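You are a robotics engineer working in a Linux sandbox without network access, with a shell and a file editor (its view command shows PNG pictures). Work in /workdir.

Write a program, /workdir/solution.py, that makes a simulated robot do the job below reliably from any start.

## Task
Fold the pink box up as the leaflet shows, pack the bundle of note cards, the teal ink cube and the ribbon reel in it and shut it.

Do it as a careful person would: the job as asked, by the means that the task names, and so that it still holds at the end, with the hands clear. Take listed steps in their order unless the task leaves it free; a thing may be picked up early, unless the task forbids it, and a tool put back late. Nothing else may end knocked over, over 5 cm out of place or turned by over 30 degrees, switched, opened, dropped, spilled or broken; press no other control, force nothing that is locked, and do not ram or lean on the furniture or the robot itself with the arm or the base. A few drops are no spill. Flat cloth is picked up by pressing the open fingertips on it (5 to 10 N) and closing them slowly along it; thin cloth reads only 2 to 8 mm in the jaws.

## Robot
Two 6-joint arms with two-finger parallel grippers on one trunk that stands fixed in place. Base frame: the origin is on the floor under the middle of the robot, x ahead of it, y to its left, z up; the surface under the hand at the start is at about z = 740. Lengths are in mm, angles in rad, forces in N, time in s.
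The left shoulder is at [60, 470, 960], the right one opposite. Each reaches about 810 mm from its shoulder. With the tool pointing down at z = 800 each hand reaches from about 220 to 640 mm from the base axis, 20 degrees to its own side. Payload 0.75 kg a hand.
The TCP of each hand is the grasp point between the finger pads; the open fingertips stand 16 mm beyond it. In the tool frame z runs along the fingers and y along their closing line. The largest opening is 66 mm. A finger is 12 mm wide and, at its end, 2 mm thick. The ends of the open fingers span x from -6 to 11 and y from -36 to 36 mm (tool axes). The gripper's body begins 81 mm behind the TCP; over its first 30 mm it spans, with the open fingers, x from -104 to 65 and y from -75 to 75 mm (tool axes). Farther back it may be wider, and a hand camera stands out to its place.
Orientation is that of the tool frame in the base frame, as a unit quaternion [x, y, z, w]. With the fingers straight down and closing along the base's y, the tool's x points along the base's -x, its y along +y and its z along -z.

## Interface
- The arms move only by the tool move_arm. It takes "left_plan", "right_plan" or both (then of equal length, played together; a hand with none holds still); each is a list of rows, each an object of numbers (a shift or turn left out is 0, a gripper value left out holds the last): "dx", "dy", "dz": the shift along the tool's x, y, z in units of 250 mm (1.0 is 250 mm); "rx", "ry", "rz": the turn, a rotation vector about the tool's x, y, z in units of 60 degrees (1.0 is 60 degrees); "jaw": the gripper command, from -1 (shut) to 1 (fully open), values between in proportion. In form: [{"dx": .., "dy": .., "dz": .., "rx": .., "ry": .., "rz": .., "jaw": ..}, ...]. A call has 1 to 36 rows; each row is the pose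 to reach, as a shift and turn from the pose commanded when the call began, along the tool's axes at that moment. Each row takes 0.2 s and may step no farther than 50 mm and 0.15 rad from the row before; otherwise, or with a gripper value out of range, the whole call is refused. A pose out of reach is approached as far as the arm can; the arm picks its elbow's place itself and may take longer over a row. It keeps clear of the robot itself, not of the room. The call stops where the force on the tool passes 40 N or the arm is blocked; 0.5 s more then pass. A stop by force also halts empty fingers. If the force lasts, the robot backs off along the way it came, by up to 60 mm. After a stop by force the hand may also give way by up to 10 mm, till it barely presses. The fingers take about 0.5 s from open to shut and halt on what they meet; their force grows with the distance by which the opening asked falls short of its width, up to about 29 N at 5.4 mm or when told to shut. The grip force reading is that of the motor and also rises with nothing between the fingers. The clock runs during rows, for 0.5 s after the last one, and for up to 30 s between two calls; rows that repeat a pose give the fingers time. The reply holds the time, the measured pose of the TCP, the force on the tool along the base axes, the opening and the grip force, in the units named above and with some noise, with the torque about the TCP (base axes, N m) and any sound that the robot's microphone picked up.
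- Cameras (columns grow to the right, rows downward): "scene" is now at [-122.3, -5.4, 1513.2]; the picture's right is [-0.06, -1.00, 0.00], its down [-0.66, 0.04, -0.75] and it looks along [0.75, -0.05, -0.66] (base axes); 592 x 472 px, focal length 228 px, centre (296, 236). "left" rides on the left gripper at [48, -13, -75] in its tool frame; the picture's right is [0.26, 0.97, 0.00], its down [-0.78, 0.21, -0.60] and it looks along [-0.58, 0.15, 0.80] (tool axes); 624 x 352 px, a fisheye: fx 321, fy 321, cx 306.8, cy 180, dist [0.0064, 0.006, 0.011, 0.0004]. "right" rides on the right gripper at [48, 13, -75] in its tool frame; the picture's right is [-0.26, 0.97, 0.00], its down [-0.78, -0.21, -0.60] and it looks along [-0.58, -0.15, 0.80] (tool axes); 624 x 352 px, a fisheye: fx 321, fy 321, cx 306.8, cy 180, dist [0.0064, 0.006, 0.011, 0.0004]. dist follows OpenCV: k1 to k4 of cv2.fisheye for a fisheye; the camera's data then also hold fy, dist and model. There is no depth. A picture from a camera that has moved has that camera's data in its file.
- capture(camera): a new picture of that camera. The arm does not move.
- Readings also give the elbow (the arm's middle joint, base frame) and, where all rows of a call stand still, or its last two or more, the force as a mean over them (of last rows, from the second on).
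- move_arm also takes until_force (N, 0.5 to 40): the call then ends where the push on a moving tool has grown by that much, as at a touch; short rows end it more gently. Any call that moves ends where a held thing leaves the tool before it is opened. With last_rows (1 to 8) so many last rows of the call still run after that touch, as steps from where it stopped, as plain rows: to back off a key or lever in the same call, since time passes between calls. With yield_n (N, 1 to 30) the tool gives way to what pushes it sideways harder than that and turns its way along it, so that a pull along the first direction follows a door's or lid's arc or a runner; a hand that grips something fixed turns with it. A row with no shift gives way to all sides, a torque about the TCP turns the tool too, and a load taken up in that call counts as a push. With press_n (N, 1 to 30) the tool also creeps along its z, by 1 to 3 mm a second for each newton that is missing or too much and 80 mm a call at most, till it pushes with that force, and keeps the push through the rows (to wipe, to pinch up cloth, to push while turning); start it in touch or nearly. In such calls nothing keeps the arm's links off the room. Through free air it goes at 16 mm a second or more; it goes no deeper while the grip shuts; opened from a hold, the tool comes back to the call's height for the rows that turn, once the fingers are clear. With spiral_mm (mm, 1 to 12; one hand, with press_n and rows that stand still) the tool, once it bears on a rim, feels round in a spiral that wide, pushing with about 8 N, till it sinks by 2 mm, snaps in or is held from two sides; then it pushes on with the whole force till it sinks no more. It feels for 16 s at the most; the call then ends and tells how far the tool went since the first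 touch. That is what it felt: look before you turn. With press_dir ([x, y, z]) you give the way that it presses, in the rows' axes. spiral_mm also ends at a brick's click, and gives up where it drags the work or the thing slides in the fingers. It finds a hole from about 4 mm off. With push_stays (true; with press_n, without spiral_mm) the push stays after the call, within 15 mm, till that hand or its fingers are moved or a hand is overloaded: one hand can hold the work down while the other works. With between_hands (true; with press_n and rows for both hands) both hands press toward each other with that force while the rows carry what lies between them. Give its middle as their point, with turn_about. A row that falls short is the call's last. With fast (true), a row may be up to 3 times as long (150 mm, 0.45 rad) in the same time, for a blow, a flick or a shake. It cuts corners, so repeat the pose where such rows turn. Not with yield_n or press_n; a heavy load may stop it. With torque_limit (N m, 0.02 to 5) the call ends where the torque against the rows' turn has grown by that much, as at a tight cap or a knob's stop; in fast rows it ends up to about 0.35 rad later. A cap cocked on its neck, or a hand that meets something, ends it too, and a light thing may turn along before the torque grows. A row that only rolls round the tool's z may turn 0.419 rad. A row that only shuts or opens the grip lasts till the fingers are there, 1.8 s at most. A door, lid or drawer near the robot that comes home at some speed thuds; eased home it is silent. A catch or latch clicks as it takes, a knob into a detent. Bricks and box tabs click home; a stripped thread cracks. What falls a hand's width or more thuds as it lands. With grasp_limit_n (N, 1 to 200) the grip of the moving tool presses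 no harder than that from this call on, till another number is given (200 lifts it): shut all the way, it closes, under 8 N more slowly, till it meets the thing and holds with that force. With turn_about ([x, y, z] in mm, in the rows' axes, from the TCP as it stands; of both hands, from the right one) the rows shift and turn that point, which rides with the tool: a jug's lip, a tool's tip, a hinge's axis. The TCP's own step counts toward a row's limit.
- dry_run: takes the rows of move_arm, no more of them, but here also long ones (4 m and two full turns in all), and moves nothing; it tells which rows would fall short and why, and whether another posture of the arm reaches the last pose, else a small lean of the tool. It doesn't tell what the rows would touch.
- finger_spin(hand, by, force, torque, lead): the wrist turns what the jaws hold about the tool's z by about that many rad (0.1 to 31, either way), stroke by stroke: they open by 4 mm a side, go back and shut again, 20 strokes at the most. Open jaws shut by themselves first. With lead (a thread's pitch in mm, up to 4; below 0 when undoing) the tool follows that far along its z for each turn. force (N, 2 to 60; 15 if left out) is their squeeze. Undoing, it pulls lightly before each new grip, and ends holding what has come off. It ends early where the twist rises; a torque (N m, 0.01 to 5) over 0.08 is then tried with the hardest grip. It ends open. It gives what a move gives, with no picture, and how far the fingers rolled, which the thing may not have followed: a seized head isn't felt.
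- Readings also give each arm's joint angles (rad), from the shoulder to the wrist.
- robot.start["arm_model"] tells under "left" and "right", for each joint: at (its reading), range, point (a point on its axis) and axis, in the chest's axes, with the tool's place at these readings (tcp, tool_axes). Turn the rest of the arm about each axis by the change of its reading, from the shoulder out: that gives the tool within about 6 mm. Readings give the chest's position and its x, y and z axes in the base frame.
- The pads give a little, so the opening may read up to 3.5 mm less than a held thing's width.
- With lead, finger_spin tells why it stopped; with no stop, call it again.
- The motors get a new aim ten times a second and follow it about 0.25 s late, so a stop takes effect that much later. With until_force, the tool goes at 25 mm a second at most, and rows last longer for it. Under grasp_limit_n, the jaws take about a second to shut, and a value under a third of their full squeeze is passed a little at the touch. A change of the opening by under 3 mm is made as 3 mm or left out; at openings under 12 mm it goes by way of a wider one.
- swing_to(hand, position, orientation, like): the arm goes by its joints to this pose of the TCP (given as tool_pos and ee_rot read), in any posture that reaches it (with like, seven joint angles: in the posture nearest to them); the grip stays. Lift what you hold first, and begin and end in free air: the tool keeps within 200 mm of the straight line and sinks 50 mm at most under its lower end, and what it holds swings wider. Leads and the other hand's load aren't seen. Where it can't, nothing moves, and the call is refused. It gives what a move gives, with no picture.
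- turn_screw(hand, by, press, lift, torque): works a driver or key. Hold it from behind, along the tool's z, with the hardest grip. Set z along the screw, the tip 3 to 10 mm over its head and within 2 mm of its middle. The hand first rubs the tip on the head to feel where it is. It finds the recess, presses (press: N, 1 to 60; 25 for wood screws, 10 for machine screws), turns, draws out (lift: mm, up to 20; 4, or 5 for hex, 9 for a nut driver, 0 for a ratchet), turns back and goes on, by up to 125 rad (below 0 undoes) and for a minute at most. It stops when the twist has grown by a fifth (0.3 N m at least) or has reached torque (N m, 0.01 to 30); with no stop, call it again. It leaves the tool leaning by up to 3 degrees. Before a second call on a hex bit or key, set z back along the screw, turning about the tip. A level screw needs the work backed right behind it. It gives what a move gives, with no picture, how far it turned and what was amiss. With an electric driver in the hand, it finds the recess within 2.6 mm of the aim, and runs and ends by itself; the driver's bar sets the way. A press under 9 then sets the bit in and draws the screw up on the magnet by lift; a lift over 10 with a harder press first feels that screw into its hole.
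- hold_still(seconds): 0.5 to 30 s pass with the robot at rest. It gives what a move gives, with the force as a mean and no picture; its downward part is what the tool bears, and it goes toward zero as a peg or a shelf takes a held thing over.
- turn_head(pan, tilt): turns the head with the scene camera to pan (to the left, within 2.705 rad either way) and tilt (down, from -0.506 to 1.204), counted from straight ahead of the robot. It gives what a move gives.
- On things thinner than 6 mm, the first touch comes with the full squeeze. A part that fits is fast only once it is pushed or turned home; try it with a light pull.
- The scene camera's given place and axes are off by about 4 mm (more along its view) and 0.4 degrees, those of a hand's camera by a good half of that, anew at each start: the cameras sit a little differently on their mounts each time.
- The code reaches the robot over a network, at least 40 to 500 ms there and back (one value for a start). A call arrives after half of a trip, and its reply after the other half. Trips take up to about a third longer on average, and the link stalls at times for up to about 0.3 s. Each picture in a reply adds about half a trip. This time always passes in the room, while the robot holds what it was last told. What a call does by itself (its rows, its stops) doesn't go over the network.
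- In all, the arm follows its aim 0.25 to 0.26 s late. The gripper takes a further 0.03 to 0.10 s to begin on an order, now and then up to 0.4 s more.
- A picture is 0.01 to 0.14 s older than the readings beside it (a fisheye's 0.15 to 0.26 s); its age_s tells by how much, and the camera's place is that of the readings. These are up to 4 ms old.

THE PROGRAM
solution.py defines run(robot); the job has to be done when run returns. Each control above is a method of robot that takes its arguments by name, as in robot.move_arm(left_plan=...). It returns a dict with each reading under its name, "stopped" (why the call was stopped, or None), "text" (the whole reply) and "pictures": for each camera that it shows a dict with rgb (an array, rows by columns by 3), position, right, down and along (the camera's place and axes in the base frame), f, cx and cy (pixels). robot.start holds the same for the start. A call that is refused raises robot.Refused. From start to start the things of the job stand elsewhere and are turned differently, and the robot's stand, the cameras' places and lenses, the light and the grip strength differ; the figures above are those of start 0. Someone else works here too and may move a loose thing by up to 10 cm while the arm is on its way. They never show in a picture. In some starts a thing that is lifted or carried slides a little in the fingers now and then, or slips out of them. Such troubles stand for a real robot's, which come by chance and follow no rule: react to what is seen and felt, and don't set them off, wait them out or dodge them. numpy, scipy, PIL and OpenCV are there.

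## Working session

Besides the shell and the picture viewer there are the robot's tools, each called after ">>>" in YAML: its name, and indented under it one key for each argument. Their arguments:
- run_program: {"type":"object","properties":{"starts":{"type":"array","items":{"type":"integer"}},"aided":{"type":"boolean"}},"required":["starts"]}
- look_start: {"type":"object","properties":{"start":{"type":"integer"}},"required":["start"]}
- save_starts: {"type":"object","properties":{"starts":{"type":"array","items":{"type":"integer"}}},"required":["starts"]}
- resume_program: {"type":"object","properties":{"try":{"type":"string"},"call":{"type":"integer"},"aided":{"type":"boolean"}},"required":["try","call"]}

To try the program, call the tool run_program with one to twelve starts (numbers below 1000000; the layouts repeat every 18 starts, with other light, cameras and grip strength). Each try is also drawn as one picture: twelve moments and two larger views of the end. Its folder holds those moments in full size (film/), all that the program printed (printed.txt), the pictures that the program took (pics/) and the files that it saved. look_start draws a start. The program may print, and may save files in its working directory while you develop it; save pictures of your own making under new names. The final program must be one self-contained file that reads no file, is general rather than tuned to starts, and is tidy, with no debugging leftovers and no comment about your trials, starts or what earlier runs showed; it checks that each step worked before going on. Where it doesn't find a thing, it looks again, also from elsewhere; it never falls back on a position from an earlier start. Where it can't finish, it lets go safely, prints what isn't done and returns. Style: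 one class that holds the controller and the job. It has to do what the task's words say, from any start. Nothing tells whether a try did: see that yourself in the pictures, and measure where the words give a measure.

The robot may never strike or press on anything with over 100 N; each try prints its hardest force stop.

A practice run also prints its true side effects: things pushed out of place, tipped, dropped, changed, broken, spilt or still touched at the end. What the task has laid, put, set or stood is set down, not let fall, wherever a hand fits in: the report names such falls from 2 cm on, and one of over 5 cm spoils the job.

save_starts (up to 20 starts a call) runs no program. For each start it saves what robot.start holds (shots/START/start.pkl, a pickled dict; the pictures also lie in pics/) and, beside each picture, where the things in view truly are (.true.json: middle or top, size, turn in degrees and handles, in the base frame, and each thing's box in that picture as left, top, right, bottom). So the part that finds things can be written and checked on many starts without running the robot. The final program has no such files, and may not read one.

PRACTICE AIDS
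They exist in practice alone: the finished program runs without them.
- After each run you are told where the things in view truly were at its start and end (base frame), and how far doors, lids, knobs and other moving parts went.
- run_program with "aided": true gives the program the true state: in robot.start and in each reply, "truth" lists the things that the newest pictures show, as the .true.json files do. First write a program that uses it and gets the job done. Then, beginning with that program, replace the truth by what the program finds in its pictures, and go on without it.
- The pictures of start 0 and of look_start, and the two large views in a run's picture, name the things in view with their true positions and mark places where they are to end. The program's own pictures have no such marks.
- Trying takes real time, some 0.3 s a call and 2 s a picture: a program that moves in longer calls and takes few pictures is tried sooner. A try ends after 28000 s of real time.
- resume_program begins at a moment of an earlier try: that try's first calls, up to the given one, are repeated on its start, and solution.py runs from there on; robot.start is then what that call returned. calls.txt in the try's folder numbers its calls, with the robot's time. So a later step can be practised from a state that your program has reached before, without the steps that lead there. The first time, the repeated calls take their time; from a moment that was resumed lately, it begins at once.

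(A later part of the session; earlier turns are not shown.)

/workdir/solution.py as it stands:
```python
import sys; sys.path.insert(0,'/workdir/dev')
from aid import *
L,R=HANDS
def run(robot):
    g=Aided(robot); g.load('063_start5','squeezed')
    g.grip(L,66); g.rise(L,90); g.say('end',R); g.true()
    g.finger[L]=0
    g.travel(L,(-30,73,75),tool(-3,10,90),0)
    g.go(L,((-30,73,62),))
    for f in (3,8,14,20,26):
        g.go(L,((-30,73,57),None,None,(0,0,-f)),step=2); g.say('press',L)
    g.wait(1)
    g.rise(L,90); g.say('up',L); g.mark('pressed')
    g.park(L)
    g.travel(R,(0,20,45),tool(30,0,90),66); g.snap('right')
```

View /workdir/dev/v/a.png

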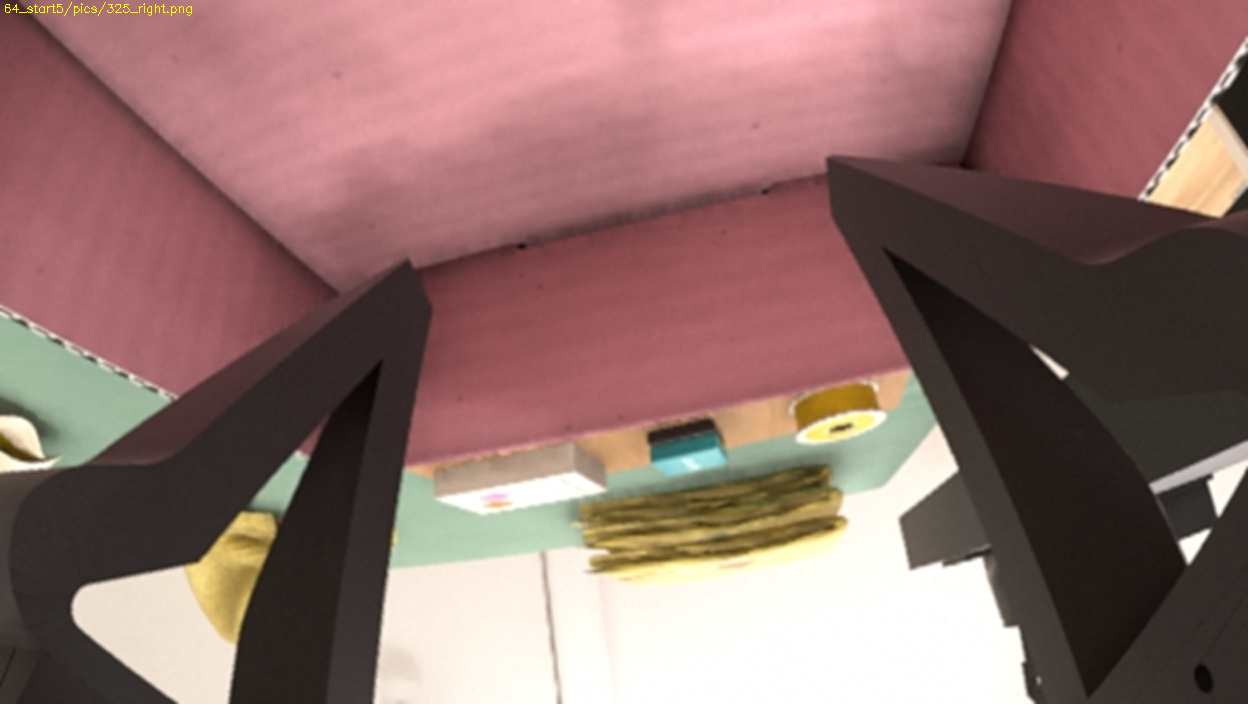

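```bash
cd /workdir; wc -l dev/*.py solution.py; cat dev/core.py
```

```text
   56 dev/aid.py
   15 dev/body.py
   49 dev/bundle.py
  462 dev/core.py
   50 dev/fake.py
   20 dev/fk.py
   59 dev/flat.py
   24 dev/ident.py
    5 dev/ident0.py
   33 dev/ident2.py
   12 dev/jerr.py
   74 dev/job.py
   20 dev/lay.py
  113 dev/lib.py
   17 dev/mont.py
   32 dev/play.py
   13 dev/rect.py
  108 dev/rig.py
   26 dev/seek.py
  216 dev/steps.py
   13 dev/t1.py
   14 dev/t_cal.py
   46 dev/t_fing.py
   14 dev/top.py
   15 solution.py
 1506 total
import re

import cv2
import numpy as np
from scipy.spatial.transform import Rotation as Rot

LEFT, RIGHT = HANDS = ('left', 'right')
TABLE = 740.0
CARD = 3.0
OPEN = 66.0
FREE = (0, 0, 0)

# Arm: moving joints, and how far each one trails its command (rad).
JOINTS = [0, 1, 3, 4, 5, 6]
SAG = np.array([0, -3.3, -1.5, -7, -4, 0]) / 1e3            # per N m of weight
PLAY = np.array([2.8, 9.5, 4.5, 3.1, 3.2, 3.8]) / 1e3       # by friction
LOAD_PLAY = np.array([0, 1.65, 1.1, 0, 0, 0]) / 1e3         # more friction per N m
GIVE = np.array([6, 3.8, 3, 28, 8, 28]) / 1e3               # per N m of push

# The blank lying flat: u across, v towards the front wall, origin amid the floor.
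# Each panel: parent, hinge axis ('u' or 'v' is constant along it), hinge place, outline.
def both(half):
    return half + [(-u, v) for u, v in half[::-1]]


PANELS = {
    'floor': (None, 'v', 0, both([(91.5, 81.6), (91.5, -81.6)])),
    'front': ('floor', 'v', 81.6, both([(93, 134.8), (93, 81.6)])),
    'rim': ('front', 'v', 134.8, both([(90, 141.4), (90, 134.8)])),
    'inner': ('rim', 'v', 141.4, both([(33, 194), (35, 197), (66, 197), (68, 194), (85.5, 194), (89, 141.4)])),
    'back': ('floor', 'v', -81.6, both([(90, -81.6), (90, -134.8)])),
    'lid': ('back', 'v', -134.8, both([(87.5, -134.8), (87.5, -288.5)])),
    'flap': ('lid', 'v', -288.5, both([(82, -288.5), (71, -333)])),
}
for su in (1, -1):
    PANELS['side', su] = ('floor', 'u', su * 91.5, [(su * u, v) for u, v in both([(0, 0)])[:0] + [
        (91.5, 79.5), (145, 79.5), (145, -79.5), (91.5, -79.5)]])
    PANELS['wing', su] = ('lid', 'u', su * 87.3, [(su * u, v) for u, v in [
        (87.3, -143), (98, -147), (108, -155), (120, -170), (132, -191), (132, -265), (87.3, -281)]])
    for sv in (1, -1):
        PANELS['ear', su, sv] = (('side', su), 'v', sv * 78.2, [(su * u, sv * v) for u, v in [
            (94.5, 78.2), (94.5, 139.5), (133, 139.5), (143, 118), (143, 78.2)]])

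# Layout of the estimated quantities: box pose, joint offsets, camera mounts.
BOX = slice(0, 3)
OFFSET = {LEFT: slice(3, 9), RIGHT: slice(15, 21)}
MOUNT = {LEFT: slice(9, 15), RIGHT: slice(21, 27), 'scene': slice(27, 33)}
ARM_SPREAD = [.02, .02, .03, .05, .04, .05] + [2.5, 2.5, 2.5] + [.004] * 3
SPREAD = np.array([30, 30, .15] + ARM_SPREAD * 2 + [4, 4, 5] + [.007] * 3)
SHAKE = np.array([.4] * 3 + [.002] * 3)


class Trouble(Exception):
    """A step did not go as it should."""


def turn(axis, degrees):
    return Rot.from_euler(axis, degrees, degrees=True).as_matrix()


def spin(vector):
    return cv2.Rodrigues(np.asarray(vector, float))[0]


def log(rotation):
    return Rot.from_matrix(rotation).as_rotvec()


def tool(to_v=0, to_u=0, roll=0):
    """Fingers down, rolled about the upright, the tips then leant towards +v and +u."""
    return turn('x', to_v) @ turn('y', -to_u) @ turn('z', roll) @ np.diag([-1., 1, -1])


def cos_sin(degrees):
    return np.cos(np.radians(degrees)), np.sin(np.radians(degrees))


def project(cam, points):
    x, y, z = ((np.asarray(points, float) - cam['position']) @ cam['axes']).T
    if cam.get('model') != 'fisheye':
        return np.stack([cam['cx'] + cam['f'] * x / z, cam['cy'] + cam['f'] * y / z], -1)
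    radius = np.hypot(x, y) + 1e-9
    angle = np.minimum(np.arctan2(radius, z), 1.6)
    scale = angle * np.polyval([*cam['dist'][::-1], 1], angle ** 2) / radius
    return np.stack([cam['cx'] + cam['f'] * x * scale, cam['cy'] + cam['fy'] * y * scale], -1)


def sample(image, pixels):
    x, y = np.moveaxis(pixels, -1, 0).astype(np.float32)
    return cv2.remap(image.astype(np.float32), x, y, cv2.INTER_LINEAR)


def along_outline(outline, spacing=5):
    """Points on a closed outline, with the outward normal at each."""
    corners = np.array(outline, float)
    sides = np.roll(corners, -1, 0) - corners
    sense = np.sign(np.sum(corners[:, 0] * sides[:, 1] - corners[:, 1] * sides[:, 0]))
    points, normals = [], []
    for corner, side in zip(corners, sides):
        length = np.linalg.norm(side)
        count = max(1, int(length / spacing))
        points += [corner + side * k / count for k in range(count)]
        normals += [sense * np.array([side[1], -side[0]]) / length * (k > 0) for k in range(count)]
    return np.pad(points, ((0, 0), (0, 1))), np.pad(normals, ((0, 0), (0, 1)))


OUTLINES = {name: along_outline(panel[3]) for name, panel in PANELS.items()}


def fold(angles):
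    """Rotation and shift that take each panel from the flat blank to its place in the box frame."""
    frames = {None: (np.eye(3), np.array([0, 0, CARD / 2]))}
    for name, (parent, across, place, _) in PANELS.items():
        angle = np.radians(angles.get(name, 0)) * np.sign(place)
        hinge, axis = ((place, 0, 0), (0, -angle, 0)) if across == 'u' else ((0, place, 0), (angle, 0, 0))
        rotation, shift = frames[parent]
        own = rotation @ spin(axis)
        frames[name] = (own, shift + (rotation - own) @ hinge)
    return frames


class Packer:
    def __init__(self, robot):
        self.robot = robot
        self.reading = robot.start
        self.arm = {}
        for hand in HANDS:
            model = robot.start['arm_model'][hand]
            chest = np.array(robot.start['chest position'])
            arm = {key: np.array(model[key])[JOINTS] for key in ('at', 'range', 'point', 'axis')}
            arm['axis'] /= np.linalg.norm(arm['axis'], axis=1, keepdims=True)
            arm['point'] += chest
            arm['tcp'] = model['tcp'] + chest
            arm['tool'] = Rot.from_matrix(np.array(model['tool_axes']).T).as_matrix()
            self.arm[hand] = arm
        self.state = np.zeros(len(SPREAD))
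        self.cover = np.diag(SPREAD ** 2)
        self.angles = {}
        self.command = {hand: (self.read_pose(hand)[0] + (0, 0, 2.5), tool()) for hand in HANDS}
        self.gap = {hand: OPEN for hand in HANDS}
        self.finger = {hand: 0 for hand in HANDS}
        self.squeeze = {hand: 0 for hand in HANDS}
        self.push = {hand: np.zeros(3) for hand in HANDS}
        self.lead = {hand: np.zeros((2, 6)) for hand in HANDS}
        self.aim = {hand: self.joints(hand) for hand in HANDS}

    # ------------------------------------------------------------------ kinematics

    def chain(self, hand, q):
        """Place and axes of the tool, and a point and the direction of each joint's axis."""
        arm = self.arm[hand]
        rotation, shift, points, axes = np.eye(3), np.zeros(3), [], []
        for point, axis, angle in zip(arm['point'], arm['axis'], q - arm['at']):
            points.append(rotation @ point + shift)
            axes.append(rotation @ axis)
            step = spin(axes[-1] * angle)
            rotation, shift = step @ rotation, step @ (shift - points[-1]) + points[-1]
        return rotation @ arm['tcp'] + shift, rotation @ arm['tool'], np.array(points), np.array(axes)

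    def solve(self, hand, place, rotation, q):
        """Joint angles near q for a pose of the tool, or None where it is out of reach."""
        for _ in range(60):
            now, axes_now, points, axes = self.chain(hand, q)
            error = np.r_[place - now, 200 * log(rotation @ axes_now.T)]
            if np.linalg.norm(error) < .05:
                break
            slope = np.vstack([np.cross(axes, now - points).T, 200 * axes.T])
            step = np.linalg.solve(slope.T @ slope + 25 * np.eye(6), slope.T @ error)
            q = np.clip(q + step * min(1, .3 / np.abs(step).max()), *self.arm[hand]['range'].T)
        return q if np.linalg.norm(error) < 1 else None

    def read_pose(self, hand):
        return np.array(self.reading[hand + '_tool_pos']), Rot.from_quat(self.reading[hand + '_ee_rot']).as_matrix()

    def joints(self, hand):
        """The joint angles that the motors read."""
        q = np.array(self.reading[hand + '_joint angles'])[JOINTS]
        exact = self.solve(hand, *self.read_pose(hand), q)
        return q if exact is None else exact

    def box_frame(self, state=None):
        x, y, yaw = (self.state if state is None else state)[BOX]
        return np.array([x, y, TABLE]), spin((0, 0, yaw))

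    def tip_offset(self, hand, gap):
        """The working point: between the fingertips, or the inner edge of one of them."""
        return np.array([3, self.finger[hand] * max(gap, 0) / 2, 16])

    def tip_pose(self, hand, q, gap, state=None):
        """Working point and axes of the tool in the box frame, for motor angles q."""
        state = self.state if state is None else state
        place, rotation = self.chain(hand, q + state[OFFSET[hand]])[:2]
        origin, box = self.box_frame(state)
        return (place + rotation @ self.tip_offset(hand, gap) - origin) @ box, box.T @ rotation

    def tip(self, hand):
        return self.tip_pose(hand, self.joints(hand), self.reading[hand + '_finger_gap'])[0]

    def motor_angles(self, hand, tip, rotation, gap, near):
        origin, box = self.box_frame()
        place = origin + box @ (tip - rotation @ self.tip_offset(hand, gap))
        offset = self.state[OFFSET[hand]]
        q = self.solve(hand, place, box @ rotation, near + offset)
        return None if q is None else q - offset

    def overdrive(self, hand, q, going, tip_push):
        """The pose to command so that the soft joints get to q and give the push asked."""
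        place, _, points, axes = self.chain(hand, q)
        masses = ((.8, (points[1] + points[2]) / 2, 1), (.5, (points[2] + points[4]) / 2, 2),
                  (.9, .6 * points[4] + .4 * place, 5))

        def torque(point, force):
            return (np.cross(point - points, force) * axes).sum(1) / 1e3

        weight = sum(torque(point, (0, 0, -9.81 * mass)) * (np.arange(6) <= last) for mass, point, last in masses)
        work = torque(place, self.box_frame()[1] @ tip_push)
        back, forth = self.lead[hand]
        return self.chain(hand, q + GIVE * work + SAG * weight + going * (PLAY + LOAD_PLAY * np.abs(weight - work))
                          + back + (forth - back) * (going + 1) / 2)[:2]

    # ------------------------------------------------------------------ motion

    def move(self, step=20, dwell=1, **routes):
        """Runs routes of (tip, axes, gap, push) in the box frame; what is None or left out stays."""
        stations = {hand: [] for hand in routes}
        last = {hand: (*self.tip_pose(hand, self.aim[hand], self.gap[hand]), self.gap[hand], self.push[hand])
                for hand in routes}
        for legs in zip(*routes.values()):
            ends = {hand: [old if new is None else np.array(new, float)
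                           for old, new in zip(last[hand], [*leg, None, None, None])]
                    for hand, leg in zip(routes, legs)}
            count = int(np.ceil(max(max(np.linalg.norm(end[0] - last[hand][0]) / step,
                                        np.linalg.norm(log(last[hand][1].T @ end[1])) / .11,
                                        np.linalg.norm(end[3] - last[hand][3]) / 4, 1)
                                    for hand, end in ends.items())))
            for hand, (tip, axes, gap, push) in ends.items():
                tip0, axes0, gap0, push0 = last[hand]
                stations[hand] += [(tip0 + (tip - tip0) * t, axes0 @ spin(log(axes0.T @ axes) * t),
                                    gap0 + (gap - gap0) * t, push0 + (push - push0) * t)
                                   for t in np.arange(1, count + 1) / count]
            last = ends
        plans, aims, going = {}, {}, {}
        for hand, route in stations.items():
            plans[hand], going[hand] = [], np.zeros(6)
            q = self.aim[hand] if self.push[hand].any() else self.joints(hand)
            for tip, axes, gap, push in route + route[-1:] * dwell:
                before, q = q, self.motor_angles(hand, tip, axes, gap, q)
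                if q is None:
                    raise Trouble(f'the {hand} hand cannot reach {tip.round()}')
                going[hand] = np.clip(going[hand] + (q - before) / .002, -1, 1)
                plans[hand].append((*self.overdrive(hand, q, going[hand], push), gap))
            plans[hand].append((*self.overdrive(hand, q, going[hand] * push.any(), push), gap))
            aims[hand] = q
        for hand in routes:
            self.aim[hand], self.gap[hand], self.push[hand] = aims[hand], last[hand][2], last[hand][3]
        self.play(plans)
        for hand in routes:
            if not self.push[hand].any():
                lag = np.clip(aims[hand] - self.joints(hand), -.01, .01) * (np.abs(going[hand]) > .9)
                self.lead[hand] += lag * np.array([.3 - .15 * going[hand], .3 + .15 * going[hand]])

    def play(self, plans):
        """Sends commanded poses as rows, splitting steps that would be too long."""
        rows = {hand: [self.command[hand]] for hand in plans}
        sources = []
        for index, poses in enumerate(zip(*plans.values())):
            steps = [(rows[hand][-1], place - rows[hand][-1][0], log(rows[hand][-1][1].T @ axes), gap)
                     for hand, (place, axes, gap) in zip(plans, poses)]
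            count = 1 + int(max(max(np.linalg.norm(shift) / 48, np.linalg.norm(twist) / .145)
                                for _, shift, twist, _ in steps))
            sources += [index] * count
            for hand, (row, shift, twist, gap) in zip(plans, steps):
                rows[hand] += [(row[0] + shift * t, row[1] @ spin(twist * t), gap)
                               for t in np.arange(1, count + 1) / count]
        for first in range(0, len(sources), 36):
            call = {}
            for hand in plans:
                place0, axes0 = self.command[hand]
                part = rows[hand][first + 1:first + 37]
                call[hand + '_plan'] = [dict(zip(('dx', 'dy', 'dz', 'rx', 'ry', 'rz', 'jaw'), np.r_[
                    (place - place0) @ axes0 / 250, log(axes0.T @ axes) / np.radians(60),
                    -1 if self.squeeze[hand] else np.clip(2 * gap / OPEN - 1, -1, 1)].tolist())) for place, axes, gap in part]
                self.command[hand] = part[-1][:2]
            self.reading = self.robot.move_arm(**call, grasp_limit_n=max(self.squeeze[hand] for hand in plans) or 200)
            why = self.reading['stopped'] or ''
            if why or 'out of reach' in self.reading['text']:
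                rest = {hand: plans.get(hand) or [(*self.command[hand], self.gap[hand])] * len(plans[next(iter(plans))])
                        for hand in (HANDS if why else plans)}
                for hand in rest:
                    self.command[hand] = self.read_pose(hand)
                row = re.search(r'row (\d+)', why)
                if 'left the tool' in why and row and not any(self.squeeze.values()):
                    return self.play({hand: plan[sources[first + int(row[1]) - 1]:] for hand, plan in rest.items()})
                for hand in rest:
                    self.aim[hand], self.push[hand], self.lead[hand] = self.joints(hand), np.zeros(3), np.zeros((2, 6))
                raise Trouble(why or 'a pose was out of reach')

    def grip(self, hand, gap, squeeze=0):
        """Sets the opening at once, or shuts the fingers with a limited force."""
        self.gap[hand], self.squeeze[hand] = gap, squeeze
        self.play({hand: [(*self.command[hand], gap)] * 2})

    def go(self, hand, *legs, **how):
        self.move(**{hand: legs}, **how)

    def wait(self, seconds):
        self.reading = self.robot.hold_still(seconds=seconds)

    def posture(self, hand, tip, axes, gap=OPEN):
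        """Motor angles for a pose with the wrist unflipped and room to spare, or None."""
        for roll in (0, -2, 2):
            q = self.motor_angles(hand, np.array(tip, float), axes, gap, np.array([self.aim[hand][0], .6, 1, 0, 1.5, roll]))
            if q is not None and q[1] < 1.17 and q[2] > .25 and abs(q[3]) < 1.5 and q[4] > 0:
                return q
        return None

    def rise(self, hand, height):
        u, v, z = self.tip(hand)
        self.go(hand, ((u, v, z), None, None, FREE), ((u, v, max(z, height)),))

    def travel(self, hand, tip, axes, gap=None, over=80):
        """Goes to a pose through the free air, turning the wrist the way that its range allows."""
        if self.tip(hand)[2] < over - 5:
            self.rise(hand, over)
        gap = self.gap[hand] if gap is None else gap
        above = (*tip[:2], max(tip[2], over))
        start, end = self.joints(hand), self.posture(hand, above, axes, gap)
        if end is None:
            raise Trouble(f'the {hand} hand cannot reach {np.round(tip)}')
        legs = []
        for t in np.linspace(0, 1, 2 + int(np.abs(end - start).max() / .1))[1:]:
            point, turned = self.tip_pose(hand, start + (end - start) * t, gap)
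            legs.append(((*point[:2], max(point[2], over)), turned, gap))
        self.go(hand, *legs, (tip, axes), step=35, dwell=2)

    def clearance(self, hand, q, state=None):
        """Height of the lowest corner of the fingertips over the table."""
        gap = self.reading[hand + '_finger_gap']
        tip, axes = self.tip_pose(hand, q, gap, state)
        middle = tip - axes[:, 1] * self.finger[hand] * gap / 2
        return middle[2] - 5 * abs(axes[2, 0]) - (gap / 2 + 1.7) * abs(axes[2, 1])

    def land(self, hand, u, v, height=0, force=5):
        """Feels down for a surface of known height and refines the arm's model; returns the tip's height."""
        self.go(hand, ((u, v, height + 10), None, None, FREE))
        aim = height + self.tip(hand)[2] - self.clearance(hand, self.joints(hand)) - 2
        for _ in range(8):
            self.go(hand, ((u, v, aim), None, None, (0, 0, -force)), step=3)
            if self.tip(hand)[2] > aim + 1:
                break
            aim = self.tip(hand)[2] - 3
        else:
            raise Trouble(f'the {hand} hand felt no surface')
        q = self.joints(hand)
        miss = self.clearance(hand, q) - height
        self.info = round(miss, 1)
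        slope = np.array([self.clearance(hand, q, self.state + d) - height - miss
                          for d in np.diag(SPREAD / 100)]) / (SPREAD / 100)
        doubt = slope @ self.cover @ slope + .7 ** 2
        if miss ** 2 < 16 * doubt:
            gain = self.cover @ slope / doubt
            self.state, self.cover = self.state - gain * miss, self.cover - np.outer(gain, slope @ self.cover)
        return self.tip(hand)[2]

    # ------------------------------------------------------------------ sight

    def picture(self, name):
        """A new picture with its camera and colour classes."""
        return self.prepare(name, self.robot.capture(camera=name)['pictures'][name])

    def prepare(self, name, shot):
        cam = dict(shot, name=name, position=np.array(shot['position']),
                   axes=np.array([shot[key] for key in ('right', 'down', 'along')]).T)
        if name in HANDS:
            cam['q'] = self.joints(name)
        red, green, blue = cv2.split(cv2.GaussianBlur(shot['rgb'].astype(np.float32), (0, 0), .7))
        light = red + green + blue + 1
        cam['rose'] = red + blue - 2 * green
        dark = (light < .4 * np.percentile(light, 80)).astype(np.uint8)
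        bulk = cv2.morphologyEx(dark, cv2.MORPH_OPEN, np.ones((7, 7), np.uint8))
        cam['clear'] = cv2.dilate(bulk, np.ones((7, 7), np.uint8)) == 0
        cam['pink'] = (cam['rose'] > .07 * light) & (dark == 0)
        return cam

    def true_camera(self, cam, state, shake=np.zeros(6)):
        """The camera where the estimated joint offsets and mount put it, in the box frame."""
        name = cam['name']
        mount = state[MOUNT[name]] + shake
        position, axes, frame = cam['position'], cam['axes'], cam['axes']
        if name in HANDS:
            read, read_axes = self.chain(name, cam['q'])[:2]
            place, frame = self.chain(name, cam['q'] + state[OFFSET[name]])[:2]
            position, axes = place + frame @ read_axes.T @ (position - read), frame @ read_axes.T @ axes
        origin, box = self.box_frame(state)
        return dict(cam, position=(position + frame @ mount[:3] - origin) @ box, axes=box.T @ axes @ spin(mount[3:]))

    @staticmethod
    def faces(cam, angles):
        """For each panel the outline that faces the camera, its outward normals and the outline behind."""
        result = {}
        for name, (rotation, shift) in fold(angles).items():
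            if name:
                points, normals = OUTLINES[name]
                points = points @ rotation.T + shift
                half = rotation[:, 2] * CARD / 2 * np.sign((cam['position'] - points[0]) @ rotation[:, 2])
                result[name] = (points + half, normals @ rotation.T, points - half)
        return result

    def draw(self, cam, angles):
        """Where the picture should show the pink faces of the card."""
        mask = np.zeros(cam['pink'].shape, np.uint8)
        for face, _, _ in self.faces(cam, angles).values():
            cv2.fillPoly(mask, [np.round(project(cam, face) * 8).astype(np.int32)], 1, shift=3)
        return mask

    def fit(self, cam, loose=(), reach=(25, 15, 10, 6, 4, 4)):
        """Matches the card's outline to a picture; updates the estimate and the angles of the loose panels."""
        size = len(self.state)
        prior = np.r_[self.state, np.zeros(6), [self.angles.get(name, 0) for name in loose]]
        spread = np.r_[SHAKE, [15] * len(loose)]
        known = np.diag(np.r_[np.zeros(size), spread ** -2.])
        known[:size, :size] = np.linalg.inv(self.cover)
        nudges = np.diag(np.r_[SPREAD, spread] / 100)

        def view(x):
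            return (self.true_camera(cam, x[:size], x[size:size + 6]),
                    {**self.angles, **dict(zip(loose, x[size + 6:]))})

        def outline(x, outward=0):
            eye, angles = view(x)
            return project(eye, np.vstack([face + outward * out for face, out, _ in self.faces(eye, angles).values()]))

        x = prior
        for radius in reach:
            pixels = outline(x)
            outward = outline(x, 1) - pixels
            across = (np.roll(pixels, -1, 0) - pixels) @ [[0, 1], [-1, 0]]
            across *= (np.sign((across * outward).sum(1)) / (np.linalg.norm(across, axis=1) + 1e-9))[:, None]
            beside = pixels[:, None] + across[:, None] * np.array([[-3.], [3]])
            drawn = sample(self.draw(*view(x)), beside)
            due = (drawn[:, 0] > .9) & (drawn[:, 1] < .1) & (sample(cam['clear'], beside).min(1) > .9)
            steps = np.arange(-radius - 3, radius + 3.1, .5)
            lines = pixels[:, None] + across[:, None] * steps[:, None]
            rose, pink, clear = (sample(cam[key], lines) for key in ('rose', 'pink', 'clear'))
            drop = (rose[:, 4:-8] - rose[:, 8:-4]).clip(0)
            score = drop * (pink[:, :-12] > .9) * (pink[:, 12:] < .1) * (clear[:, 12:] > .9)
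            weight = drop ** 2 * (np.abs(np.arange(score.shape[1]) - score.argmax(1)[:, None]) <= 3)
            found = pixels + across * (weight @ steps[6:-6] / (weight.sum(1) + 1e-9))[:, None]
            seen = due & (score.max(1) > 15)
            slope = np.array([((outline(x + d) - pixels) * across).sum(1)[seen] / d.sum() for d in nudges]).T
            for _ in range(4):
                miss = ((outline(x) - found) * across).sum(1)[seen]
                trust = .5 / (1 + (miss / (radius / 6)) ** 2)
                total = known + slope.T @ (slope * trust[:, None])
                x = x - np.linalg.solve(total, slope.T @ (trust * miss) + known @ (x - prior))
        matched = int((np.abs(miss) < 1.5).sum())
        self.info = (matched, int(due.sum()), round(float(np.sqrt((x - prior) @ known @ (x - prior))), 1))
        self.shown = (pixels, found, due, seen)
        if matched < 15 or matched < .6 * due.sum():
            return False
        self.state, self.cover, self.angles = x[:size], np.linalg.inv(total)[:size, :size], view(x)[1]
        return True
```

```bash
cd /workdir; cat dev/steps.py; cat dev/aid.py; cat solution.py
```

```text
from core import *

VIEWS = {
    RIGHT: [((0, -200, 130), tool(0, 0, -90)), ((0, -280, 70), tool(-20, 0, 0)), ((60, -100, 70), tool(0, 0, 0)),
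            ((0, -150, 130), tool(0, 0, 90)), ((-90, 100, 70), tool(20, 0, 90)), ((60, 100, 90), tool(20, 0, -90))],
    LEFT: [((0, 150, 130), tool(-25, 8, -75)), ((-70, 240, 70), tool(8, 0, 0)), ((0, 160, 130), tool(-14, 5, 90)),
           ((-20, 30, 70), tool(-35, 14, 75)), ((-20, 70, 70), tool(-30, 12, 0))]}
PARK = {LEFT: ((-50, 330, 200), tool(0, 0, -60)), RIGHT: ((0, -300, 200), tool(0, 0, -60))}


def other(hand):
    return LEFT if hand == RIGHT else RIGHT


class Job(Packer):
    def park(self, hand):
        self.travel(hand, *PARK[hand], over=110)

    def calibrate(self):
        for hand in HANDS:
            self.park(hand)
        for hand in (RIGHT, LEFT):
            for view in VIEWS[hand]:
                self.travel(hand, *view, OPEN, over=60)
                self.look(hand)
            self.park(hand)

    def hold(self, hand, u, v, axes, force=17):
        self.finger[hand] = 0
        self.true()
        self.travel(hand, (u, v, 80), axes, 0)
        z = self.land(hand, u, v, CARD)
        self.go(hand, ((u, v, z), None, None, (0, 0, -force)))

    def drag(self, x, y, yaw):
        spots = {LEFT: np.array((0, 150, CARD)), RIGHT: np.array((0, -200, CARD))}
        self.move(left=[((0, 150, 110), tool(-25, 8, -75))], right=[((0, -200, 130), tool(0, 0, -90))], step=40, dwell=2)
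        for hand in HANDS:
            self.look(hand)
        for hand in HANDS:
            self.go(hand, (None, None, 0))
            spots[hand][2] = self.land(hand, *spots[hand][:2], CARD)
        origin, box = self.box_frame()
        routes = {}
        for hand, spot in spots.items():
            end = ((x, y, TABLE) + turn('z', yaw) @ spot - origin) @ box
            way = (end - spot) / (np.linalg.norm(end - spot) + 2)
            routes[hand] = [(None, None, None, (0, 0, -7)), (end, None, None, 3 * way + (0, 0, -7))]
        self.move(**routes, step=8)
        self.state[BOX] = x, y, np.radians(yaw)
        for hand in HANDS:
            self.rise(hand, 110)
        self.true()

    def insist(self, hand, most=6):
        """Makes up for the distance by which the tip has stayed behind its aim."""
        aim = self.tip_pose(hand, self.aim[hand], self.gap[hand])[0]
        self.go(hand, (aim + np.clip(aim - self.tip(hand), -most, most),), step=3)

    def outer(self, hand, axes, way):
        """Makes the finger that lies towards way the working one."""
        self.finger[hand] = 1 if axes[:, 1] @ way > 0 else -1

    def lift(self, hand, edge, inward, axes, lever=53.5, stages=((42, 13), (62, 9))):
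        holder = other(hand)
        inward, up = np.array([*inward, 0.]), np.array([0, 0, 1.])
        self.outer(hand, axes, -inward)
        over = 80
        for top, force in stages:
            self.true()
            start = np.array([*edge, 0.])
            self.travel(hand, start - 12 * inward + 25 * up, axes, OPEN, over)
            over = 15
            start[2] = self.land(hand, *(start - 9 * inward)[:2], force=3)
            self.go(holder, (None, None, None, (4 - force) * inward - 22 * up))
            self.go(hand, (start + 2 * inward, None, None, 4 * inward - 2 * up), (None, None, None, force * inward - up), step=3)
            legs = []
            for a in np.linspace(0, top, 9)[1:]:
                c, s = cos_sin(a)
                push = np.interp(a, (40, 60), (force, 3))
                legs.append((start + (lever - (lever - 2 - a / 20) * c) * inward + lever * s * up, None, None, push * c * inward + up))
            self.go(hand, *legs, step=2)
            self.say('  up', hand, holder)
            self.wait(3)
            self.go(holder, (None, None, None, -17 * up))
            self.go(hand, (start - 12 * inward + self.tip(hand)[2] * up, None, None, FREE), step=6)
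            self.say('off')

    def side(self, su, hand, v, lean):
        self.true()
        axes = tool(lean, -su * 6, -90)
        self.outer(hand, axes, (su, 0, 0))
        rest = self.angles.get(('side', su), 30)
        self.travel(hand, (su * 152, v, max(4, 53.5 * cos_sin(rest)[1] - 14)), axes, OPEN)
        legs = []
        for a in [*range(int(rest), 131, 10), 136, 141, 146, 151, 156]:
            c, s = cos_sin(a)
            if a < 90:
                legs.append(((su * (91.5 + 53.5 * c + 1.5 * s), v, max(4, 53.5 * s - 14)), None, None, (-su * 3, 0, 0)))
            else:
                legs.append(((su * (91.5 + 41 * c + 1.5 * s), v, 1.5 + 41 * s - 1.5 * c), None, None, (-su * 5 * s, 0, 5 * c)))
            if a > 135:
                self.go(hand, *legs, step=6); legs = []
                self.say('  over', hand)
        self.wait(6)
        self.say('held', hand)
        self.go(hand, ((su * 70, v, 50), None, None, FREE), ((su * 100, v, 62),), ((su * 110, v, 85),))
        self.say('side')

    def ear(self, su, sv):
        self.true()
        self.finger[RIGHT] = 0
        roll0 = 90 * -su * sv

        def pose(side, swing, lean, height=24):
            rotation, shift = fold({('side', su): side, ('ear', su, sv): swing})['ear', su, sv]
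            tip = rotation @ (su * (91.5 + height), sv * 116, 0) + shift
            upright = turn('y', -su * (side - 90))
            return tip, upright @ turn('z', su * sv * swing) @ tool(lean, 0, roll0)

        lean = 20 if sv > 0 else 0
        tip, axes = pose(88, self.angles.get(('ear', su, sv), -10), lean)
        self.travel(RIGHT, tip + (0, 0, 60), axes, 40)
        self.go(RIGHT, (tip,), step=10)
        self.grip(RIGHT, 3, 5)
        self.go(RIGHT, *[pose(88, a, lean * max(0, 1 - a / 75)) for a in range(0, 151, 15)])
        self.say('   ', RIGHT)
        self.wait(6)
        self.go(RIGHT, *[pose(88, a, 0) for a in (130, 110, 90)])
        self.grip(RIGHT, 24)
        self.rise(RIGHT, 90)
        self.say('ear')

    def shift(self, x, y):
        """Takes the box by its near side and slides it to a new place, square to the robot."""
        self.true()
        self.finger[RIGHT] = 0
        tip, axes = np.array([-93, -10, 26.]), tool(0, 3, -90)
        self.travel(RIGHT, tip + (-3, 0, 55), axes, 36)
        self.go(RIGHT, (tip + (-3, 0, 0),), (tip,), step=10)
        self.grip(RIGHT, 3, 12)
        origin, box = self.box_frame()
        self.go(RIGHT, (((x, y, TABLE) + tip - origin) @ box, box.T @ axes), step=10, dwell=2)
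        self.grip(RIGHT, 24)
        self.state[BOX] = x, y, 0
        self.rise(RIGHT, 80)
        self.say('shifted')

    def height(self, name, point):
        """How far a point of a panel has come up off the table."""
        rotation, shift = fold(self.angles)[name]
        return (rotation @ (*point, 0) + shift)[2] - CARD / 2

    def stroke(self, hand, edge, inward, lever, axes, course):
        """Pushes a fingertip against a flat panel's edge and takes it up; course has rows of angle, depth and push."""
        holder = other(hand)
        inward, up = np.array([*inward, 0.]), np.array([0, 0, 1.])
        angles, depths, forces = np.array(course, float).T
        self.outer(hand, axes, -inward)
        start = np.array([*edge, 0.])
        self.travel(hand, start - 12 * inward + 25 * up, axes, OPEN, 80 if self.tip(hand)[2] > 70 else 15)
        start[2] = self.land(hand, *(start - 9 * inward)[:2], force=3)
        self.go(holder, (None, None, None, min(0, 4 - forces[0]) * inward - 22 * up))
        self.go(hand, (start + depths[0] * inward, None, None, 3 * inward - 3 * up), step=3)
        self.go(hand, (None, None, None, forces[0] * inward - 2 * up))

        def leg(a):
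            c, s = cos_sin(a)
            radius = lever - np.interp(a, angles, depths)
            push = np.interp(a, angles, forces) * inward + min(lever * s / 4 - 1, 1) * up
            return start + (lever - radius * c) * inward + radius * s * up, None, None, push

        first = np.degrees(2 / lever)
        for part in ((first,), (2 * first,), np.linspace(3 * first, angles[-1], 12)):
            self.go(hand, *map(leg, part), step=3 if angles[-1] < 50 else 7)
        self.say('  up', hand)
        self.wait(3)
        self.go(holder, (None, None, None, -17 * up))
        self.go(hand, (start - 12 * inward + self.tip(hand)[2] * up, None, None, FREE), step=10)
        self.say('off')

    def front(self):
        self.hold(RIGHT, 0, -10, tool(22, 0, -90), 20)
        for _ in range(6):
            self.true()
            gap = self.height('inner', (0, 194))
            if self.angles['front'] > 30:
                break
            course = ((0, 1, 8), (13, 4, 7), (24, 5, 6)) if gap < 3 else ((0, 9, 3), (30, 15, 2), (85, 20, 2))
            self.stroke(LEFT, (-10, 194), (0, -1), 112.4, tool(-22 if gap < 3 else -32, 10, 0), course)
        else:
            raise Trouble('not lifted')
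        self.park(LEFT)
        self.shift(350, -90)
        self.hold(RIGHT, 20, -25, tool(22, -8, -90), 20)

    def roll(self):
        self.true()
        u = -35
        axes = tool(-18, 20, 0)
        self.outer(LEFT, axes, (0, -1, 0))
        rest = self.angles['front']

        def arc(a, centre, radius):
            c, s = cos_sin(a)
            return (u, centre[0] + radius * c + 3 * s, centre[1] + radius * s - 2 * c)

        self.travel(LEFT, np.add(arc(rest, (81.6, 1.5), 100), (0, 20, 0)), axes, 58, over=130)
        self.go(LEFT, *[(arc(a, (81.6, 1.5), 100), None, None, (0, -2, 0)) for a in np.linspace(rest, 90, 5)], step=8)
        self.say('upright', LEFT, RIGHT)
        axes = tool(-3, 20, 0)
        self.go(LEFT, *[(arc(a, (80, 56), 40), axes, None, (0, -2, -1)) for a in (105, 120, 135, 150)], step=6)
        self.say('over', LEFT)
        self.go(LEFT, *[((u, v, z), None, gap, (0, 1, -3)) for v, z, gap in ((46, 70, 52), (50, 60, 46), (52, 52, 40), (53, 44, 35))], step=4)
        self.say('down', LEFT)
        self.mark('half')
import pickle,collections
from steps import *
import lib
np.set_printoptions(precision=1,suppress=True,linewidth=200)
SHORT=dict(ls=('side',1),rs=('side',-1),lfe=('ear',1,1),rfe=('ear',-1,1),lbe=('ear',1,-1),rbe=('ear',-1,-1),fw='front',wt='rim',iw='inner',bw='back',l='lid',lf='flap',llw=('wing',1),rlw=('wing',-1))
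FAKE=[]
class Tap:
    def __init__(s,robot):
        s.r=robot; s.start=dict(robot.start); s.n=0; s.ang={}; s.things={}; s.log=[]; s.Refused=robot.Refused; s.note(robot.start)
        if 'arm_model' not in s.start: s.start['arm_model']=pickle.load(open('/workdir/shots/0/start.pkl','rb'))['arm_model']
    def note(s,o):
        if 'truth' in o:
            T=lib.truth(o); s.things.update(T); s.ang.update({''.join(w[0] for w in k.split()):v['now'] for k,v in T.items() if 'now' in v})
    def __getattr__(s,name):
        def call(**k):
            o=getattr(s.r,name)(**k); s.n+=1; s.note(o)
            if name!='capture':
                for l in o['text'].split('\n'):
                    if not l.startswith(('left_','right_','chest','head','t:','right joints','left joints','stops so')): print('  !!',s.n,l[:150])
            return o
        return call
class Aided(Job):
    KEEP='state cover angles command gap finger push lead aim reading'.split()
    told={}
    def __init__(s,robot):
        super().__init__(Tap(robot)); s.true()
    def true(s):
        b=s.robot.things.get('pink box')
        if b and not(FAKE and hasattr(s,'once')):
            s.once=1; s.state[BOX]=*b['centre'][:2],np.radians(b['yaw']%360-180); s.cover[BOX]=0; s.cover[:,BOX]=0; s.cover[BOX,BOX]=np.diag([.5,.5,.008])**2
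        s.angles={SHORT[k]:v for k,v in s.robot.ang.items() if k in SHORT}
    def look(s,h,*a,**k):
        if FAKE: return True
        cam=s.picture(h); s.true(); ok=s.fit(cam)
        if not ok: print('look',h,ok,s.info)
        return ok
    def land(s,h,u,v,height=0,force=5):
        if FAKE: s.go(h,((u,v,height+10),)); s.go(h,((u,v,height),None,None,(0,0,-force))); s.info=0; return height
        z=super().land(h,u,v,height,force); print(f'[land {h[0]} {s.info}]',end=' '); return z
    def say(s,tag,*hs):
        b=s.robot.things['pink box']; B=s.box_frame()[1]; I=lambda a:' '.join(f'{x:.0f}' for x in a)
        print(tag,*[f"| {h[0]} {I(s.tip(h))} e {I(s.tip(h)-s.tip_pose(h,s.aim[h],s.gap[h])[0])} F {I(s.reading[h+'_wrist_force']@B)} g{s.reading[h+'_finger_gap']:.1f}" for h in hs],'|',I(b['centre']),int(b['yaw']%360-180),f"t{b['tilt']}"*(b['tilt']>0),' '.join(f'{k}={v:.0f}' for k,v in s.robot.ang.items() if abs(v-s.told.get(k,0))>.9)); s.told.update({k:v for k,v in s.robot.ang.items() if abs(v-s.told.get(k,0))>.9})
    def mark(s,name):
        if FAKE and name in FAKE: return
        d={k:getattr(s,k) for k in s.KEEP}; d['reading']={k:v for k,v in s.reading.items() if k!='pictures'}
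        pickle.dump((d,s.robot.n,s.robot.ang,s.robot.things),open(f'{"/tmp/" if FAKE else ""}mark_{name}.pkl','wb')); print('MARK',name,s.robot.n)
    def load(s,run,name):
        d,s.robot.n,s.robot.ang,s.robot.things=pickle.load(open(f'/workdir/runs/{run}/mark_{name}.pkl','rb'))
        for k,v in d.items(): setattr(s,k,v)
        if FAKE:
            f=s.robot.r
            for h in HANDS: f.P[h]=s.command[h][0]; f.R[h]=Rot.from_matrix(s.command[h][1]); f.q[h]=s.aim[h]; f.g[h]=s.gap[h]
            f.start.pop('truth')
    def snap(s,*names):
        if not FAKE:
            for n in names: s.robot.capture(camera=n)
import sys; sys.path.insert(0,'/workdir/dev')
from aid import *
L,R=HANDS
def run(robot):
    g=Aided(robot); g.load('063_start5','squeezed')
    g.grip(L,66); g.rise(L,90); g.say('end',R); g.true()
    g.finger[L]=0
    g.travel(L,(-30,73,75),tool(-3,10,90),0)
    g.go(L,((-30,73,62),))
    for f in (3,8,14,20,26):
        g.go(L,((-30,73,57),None,None,(0,0,-f)),step=2); g.say('press',L)
    g.wait(1)
    g.rise(L,90); g.say('up',L); g.mark('pressed')
    g.park(L)
    g.travel(R,(0,20,45),tool(30,0,90),66); g.snap('right')
```

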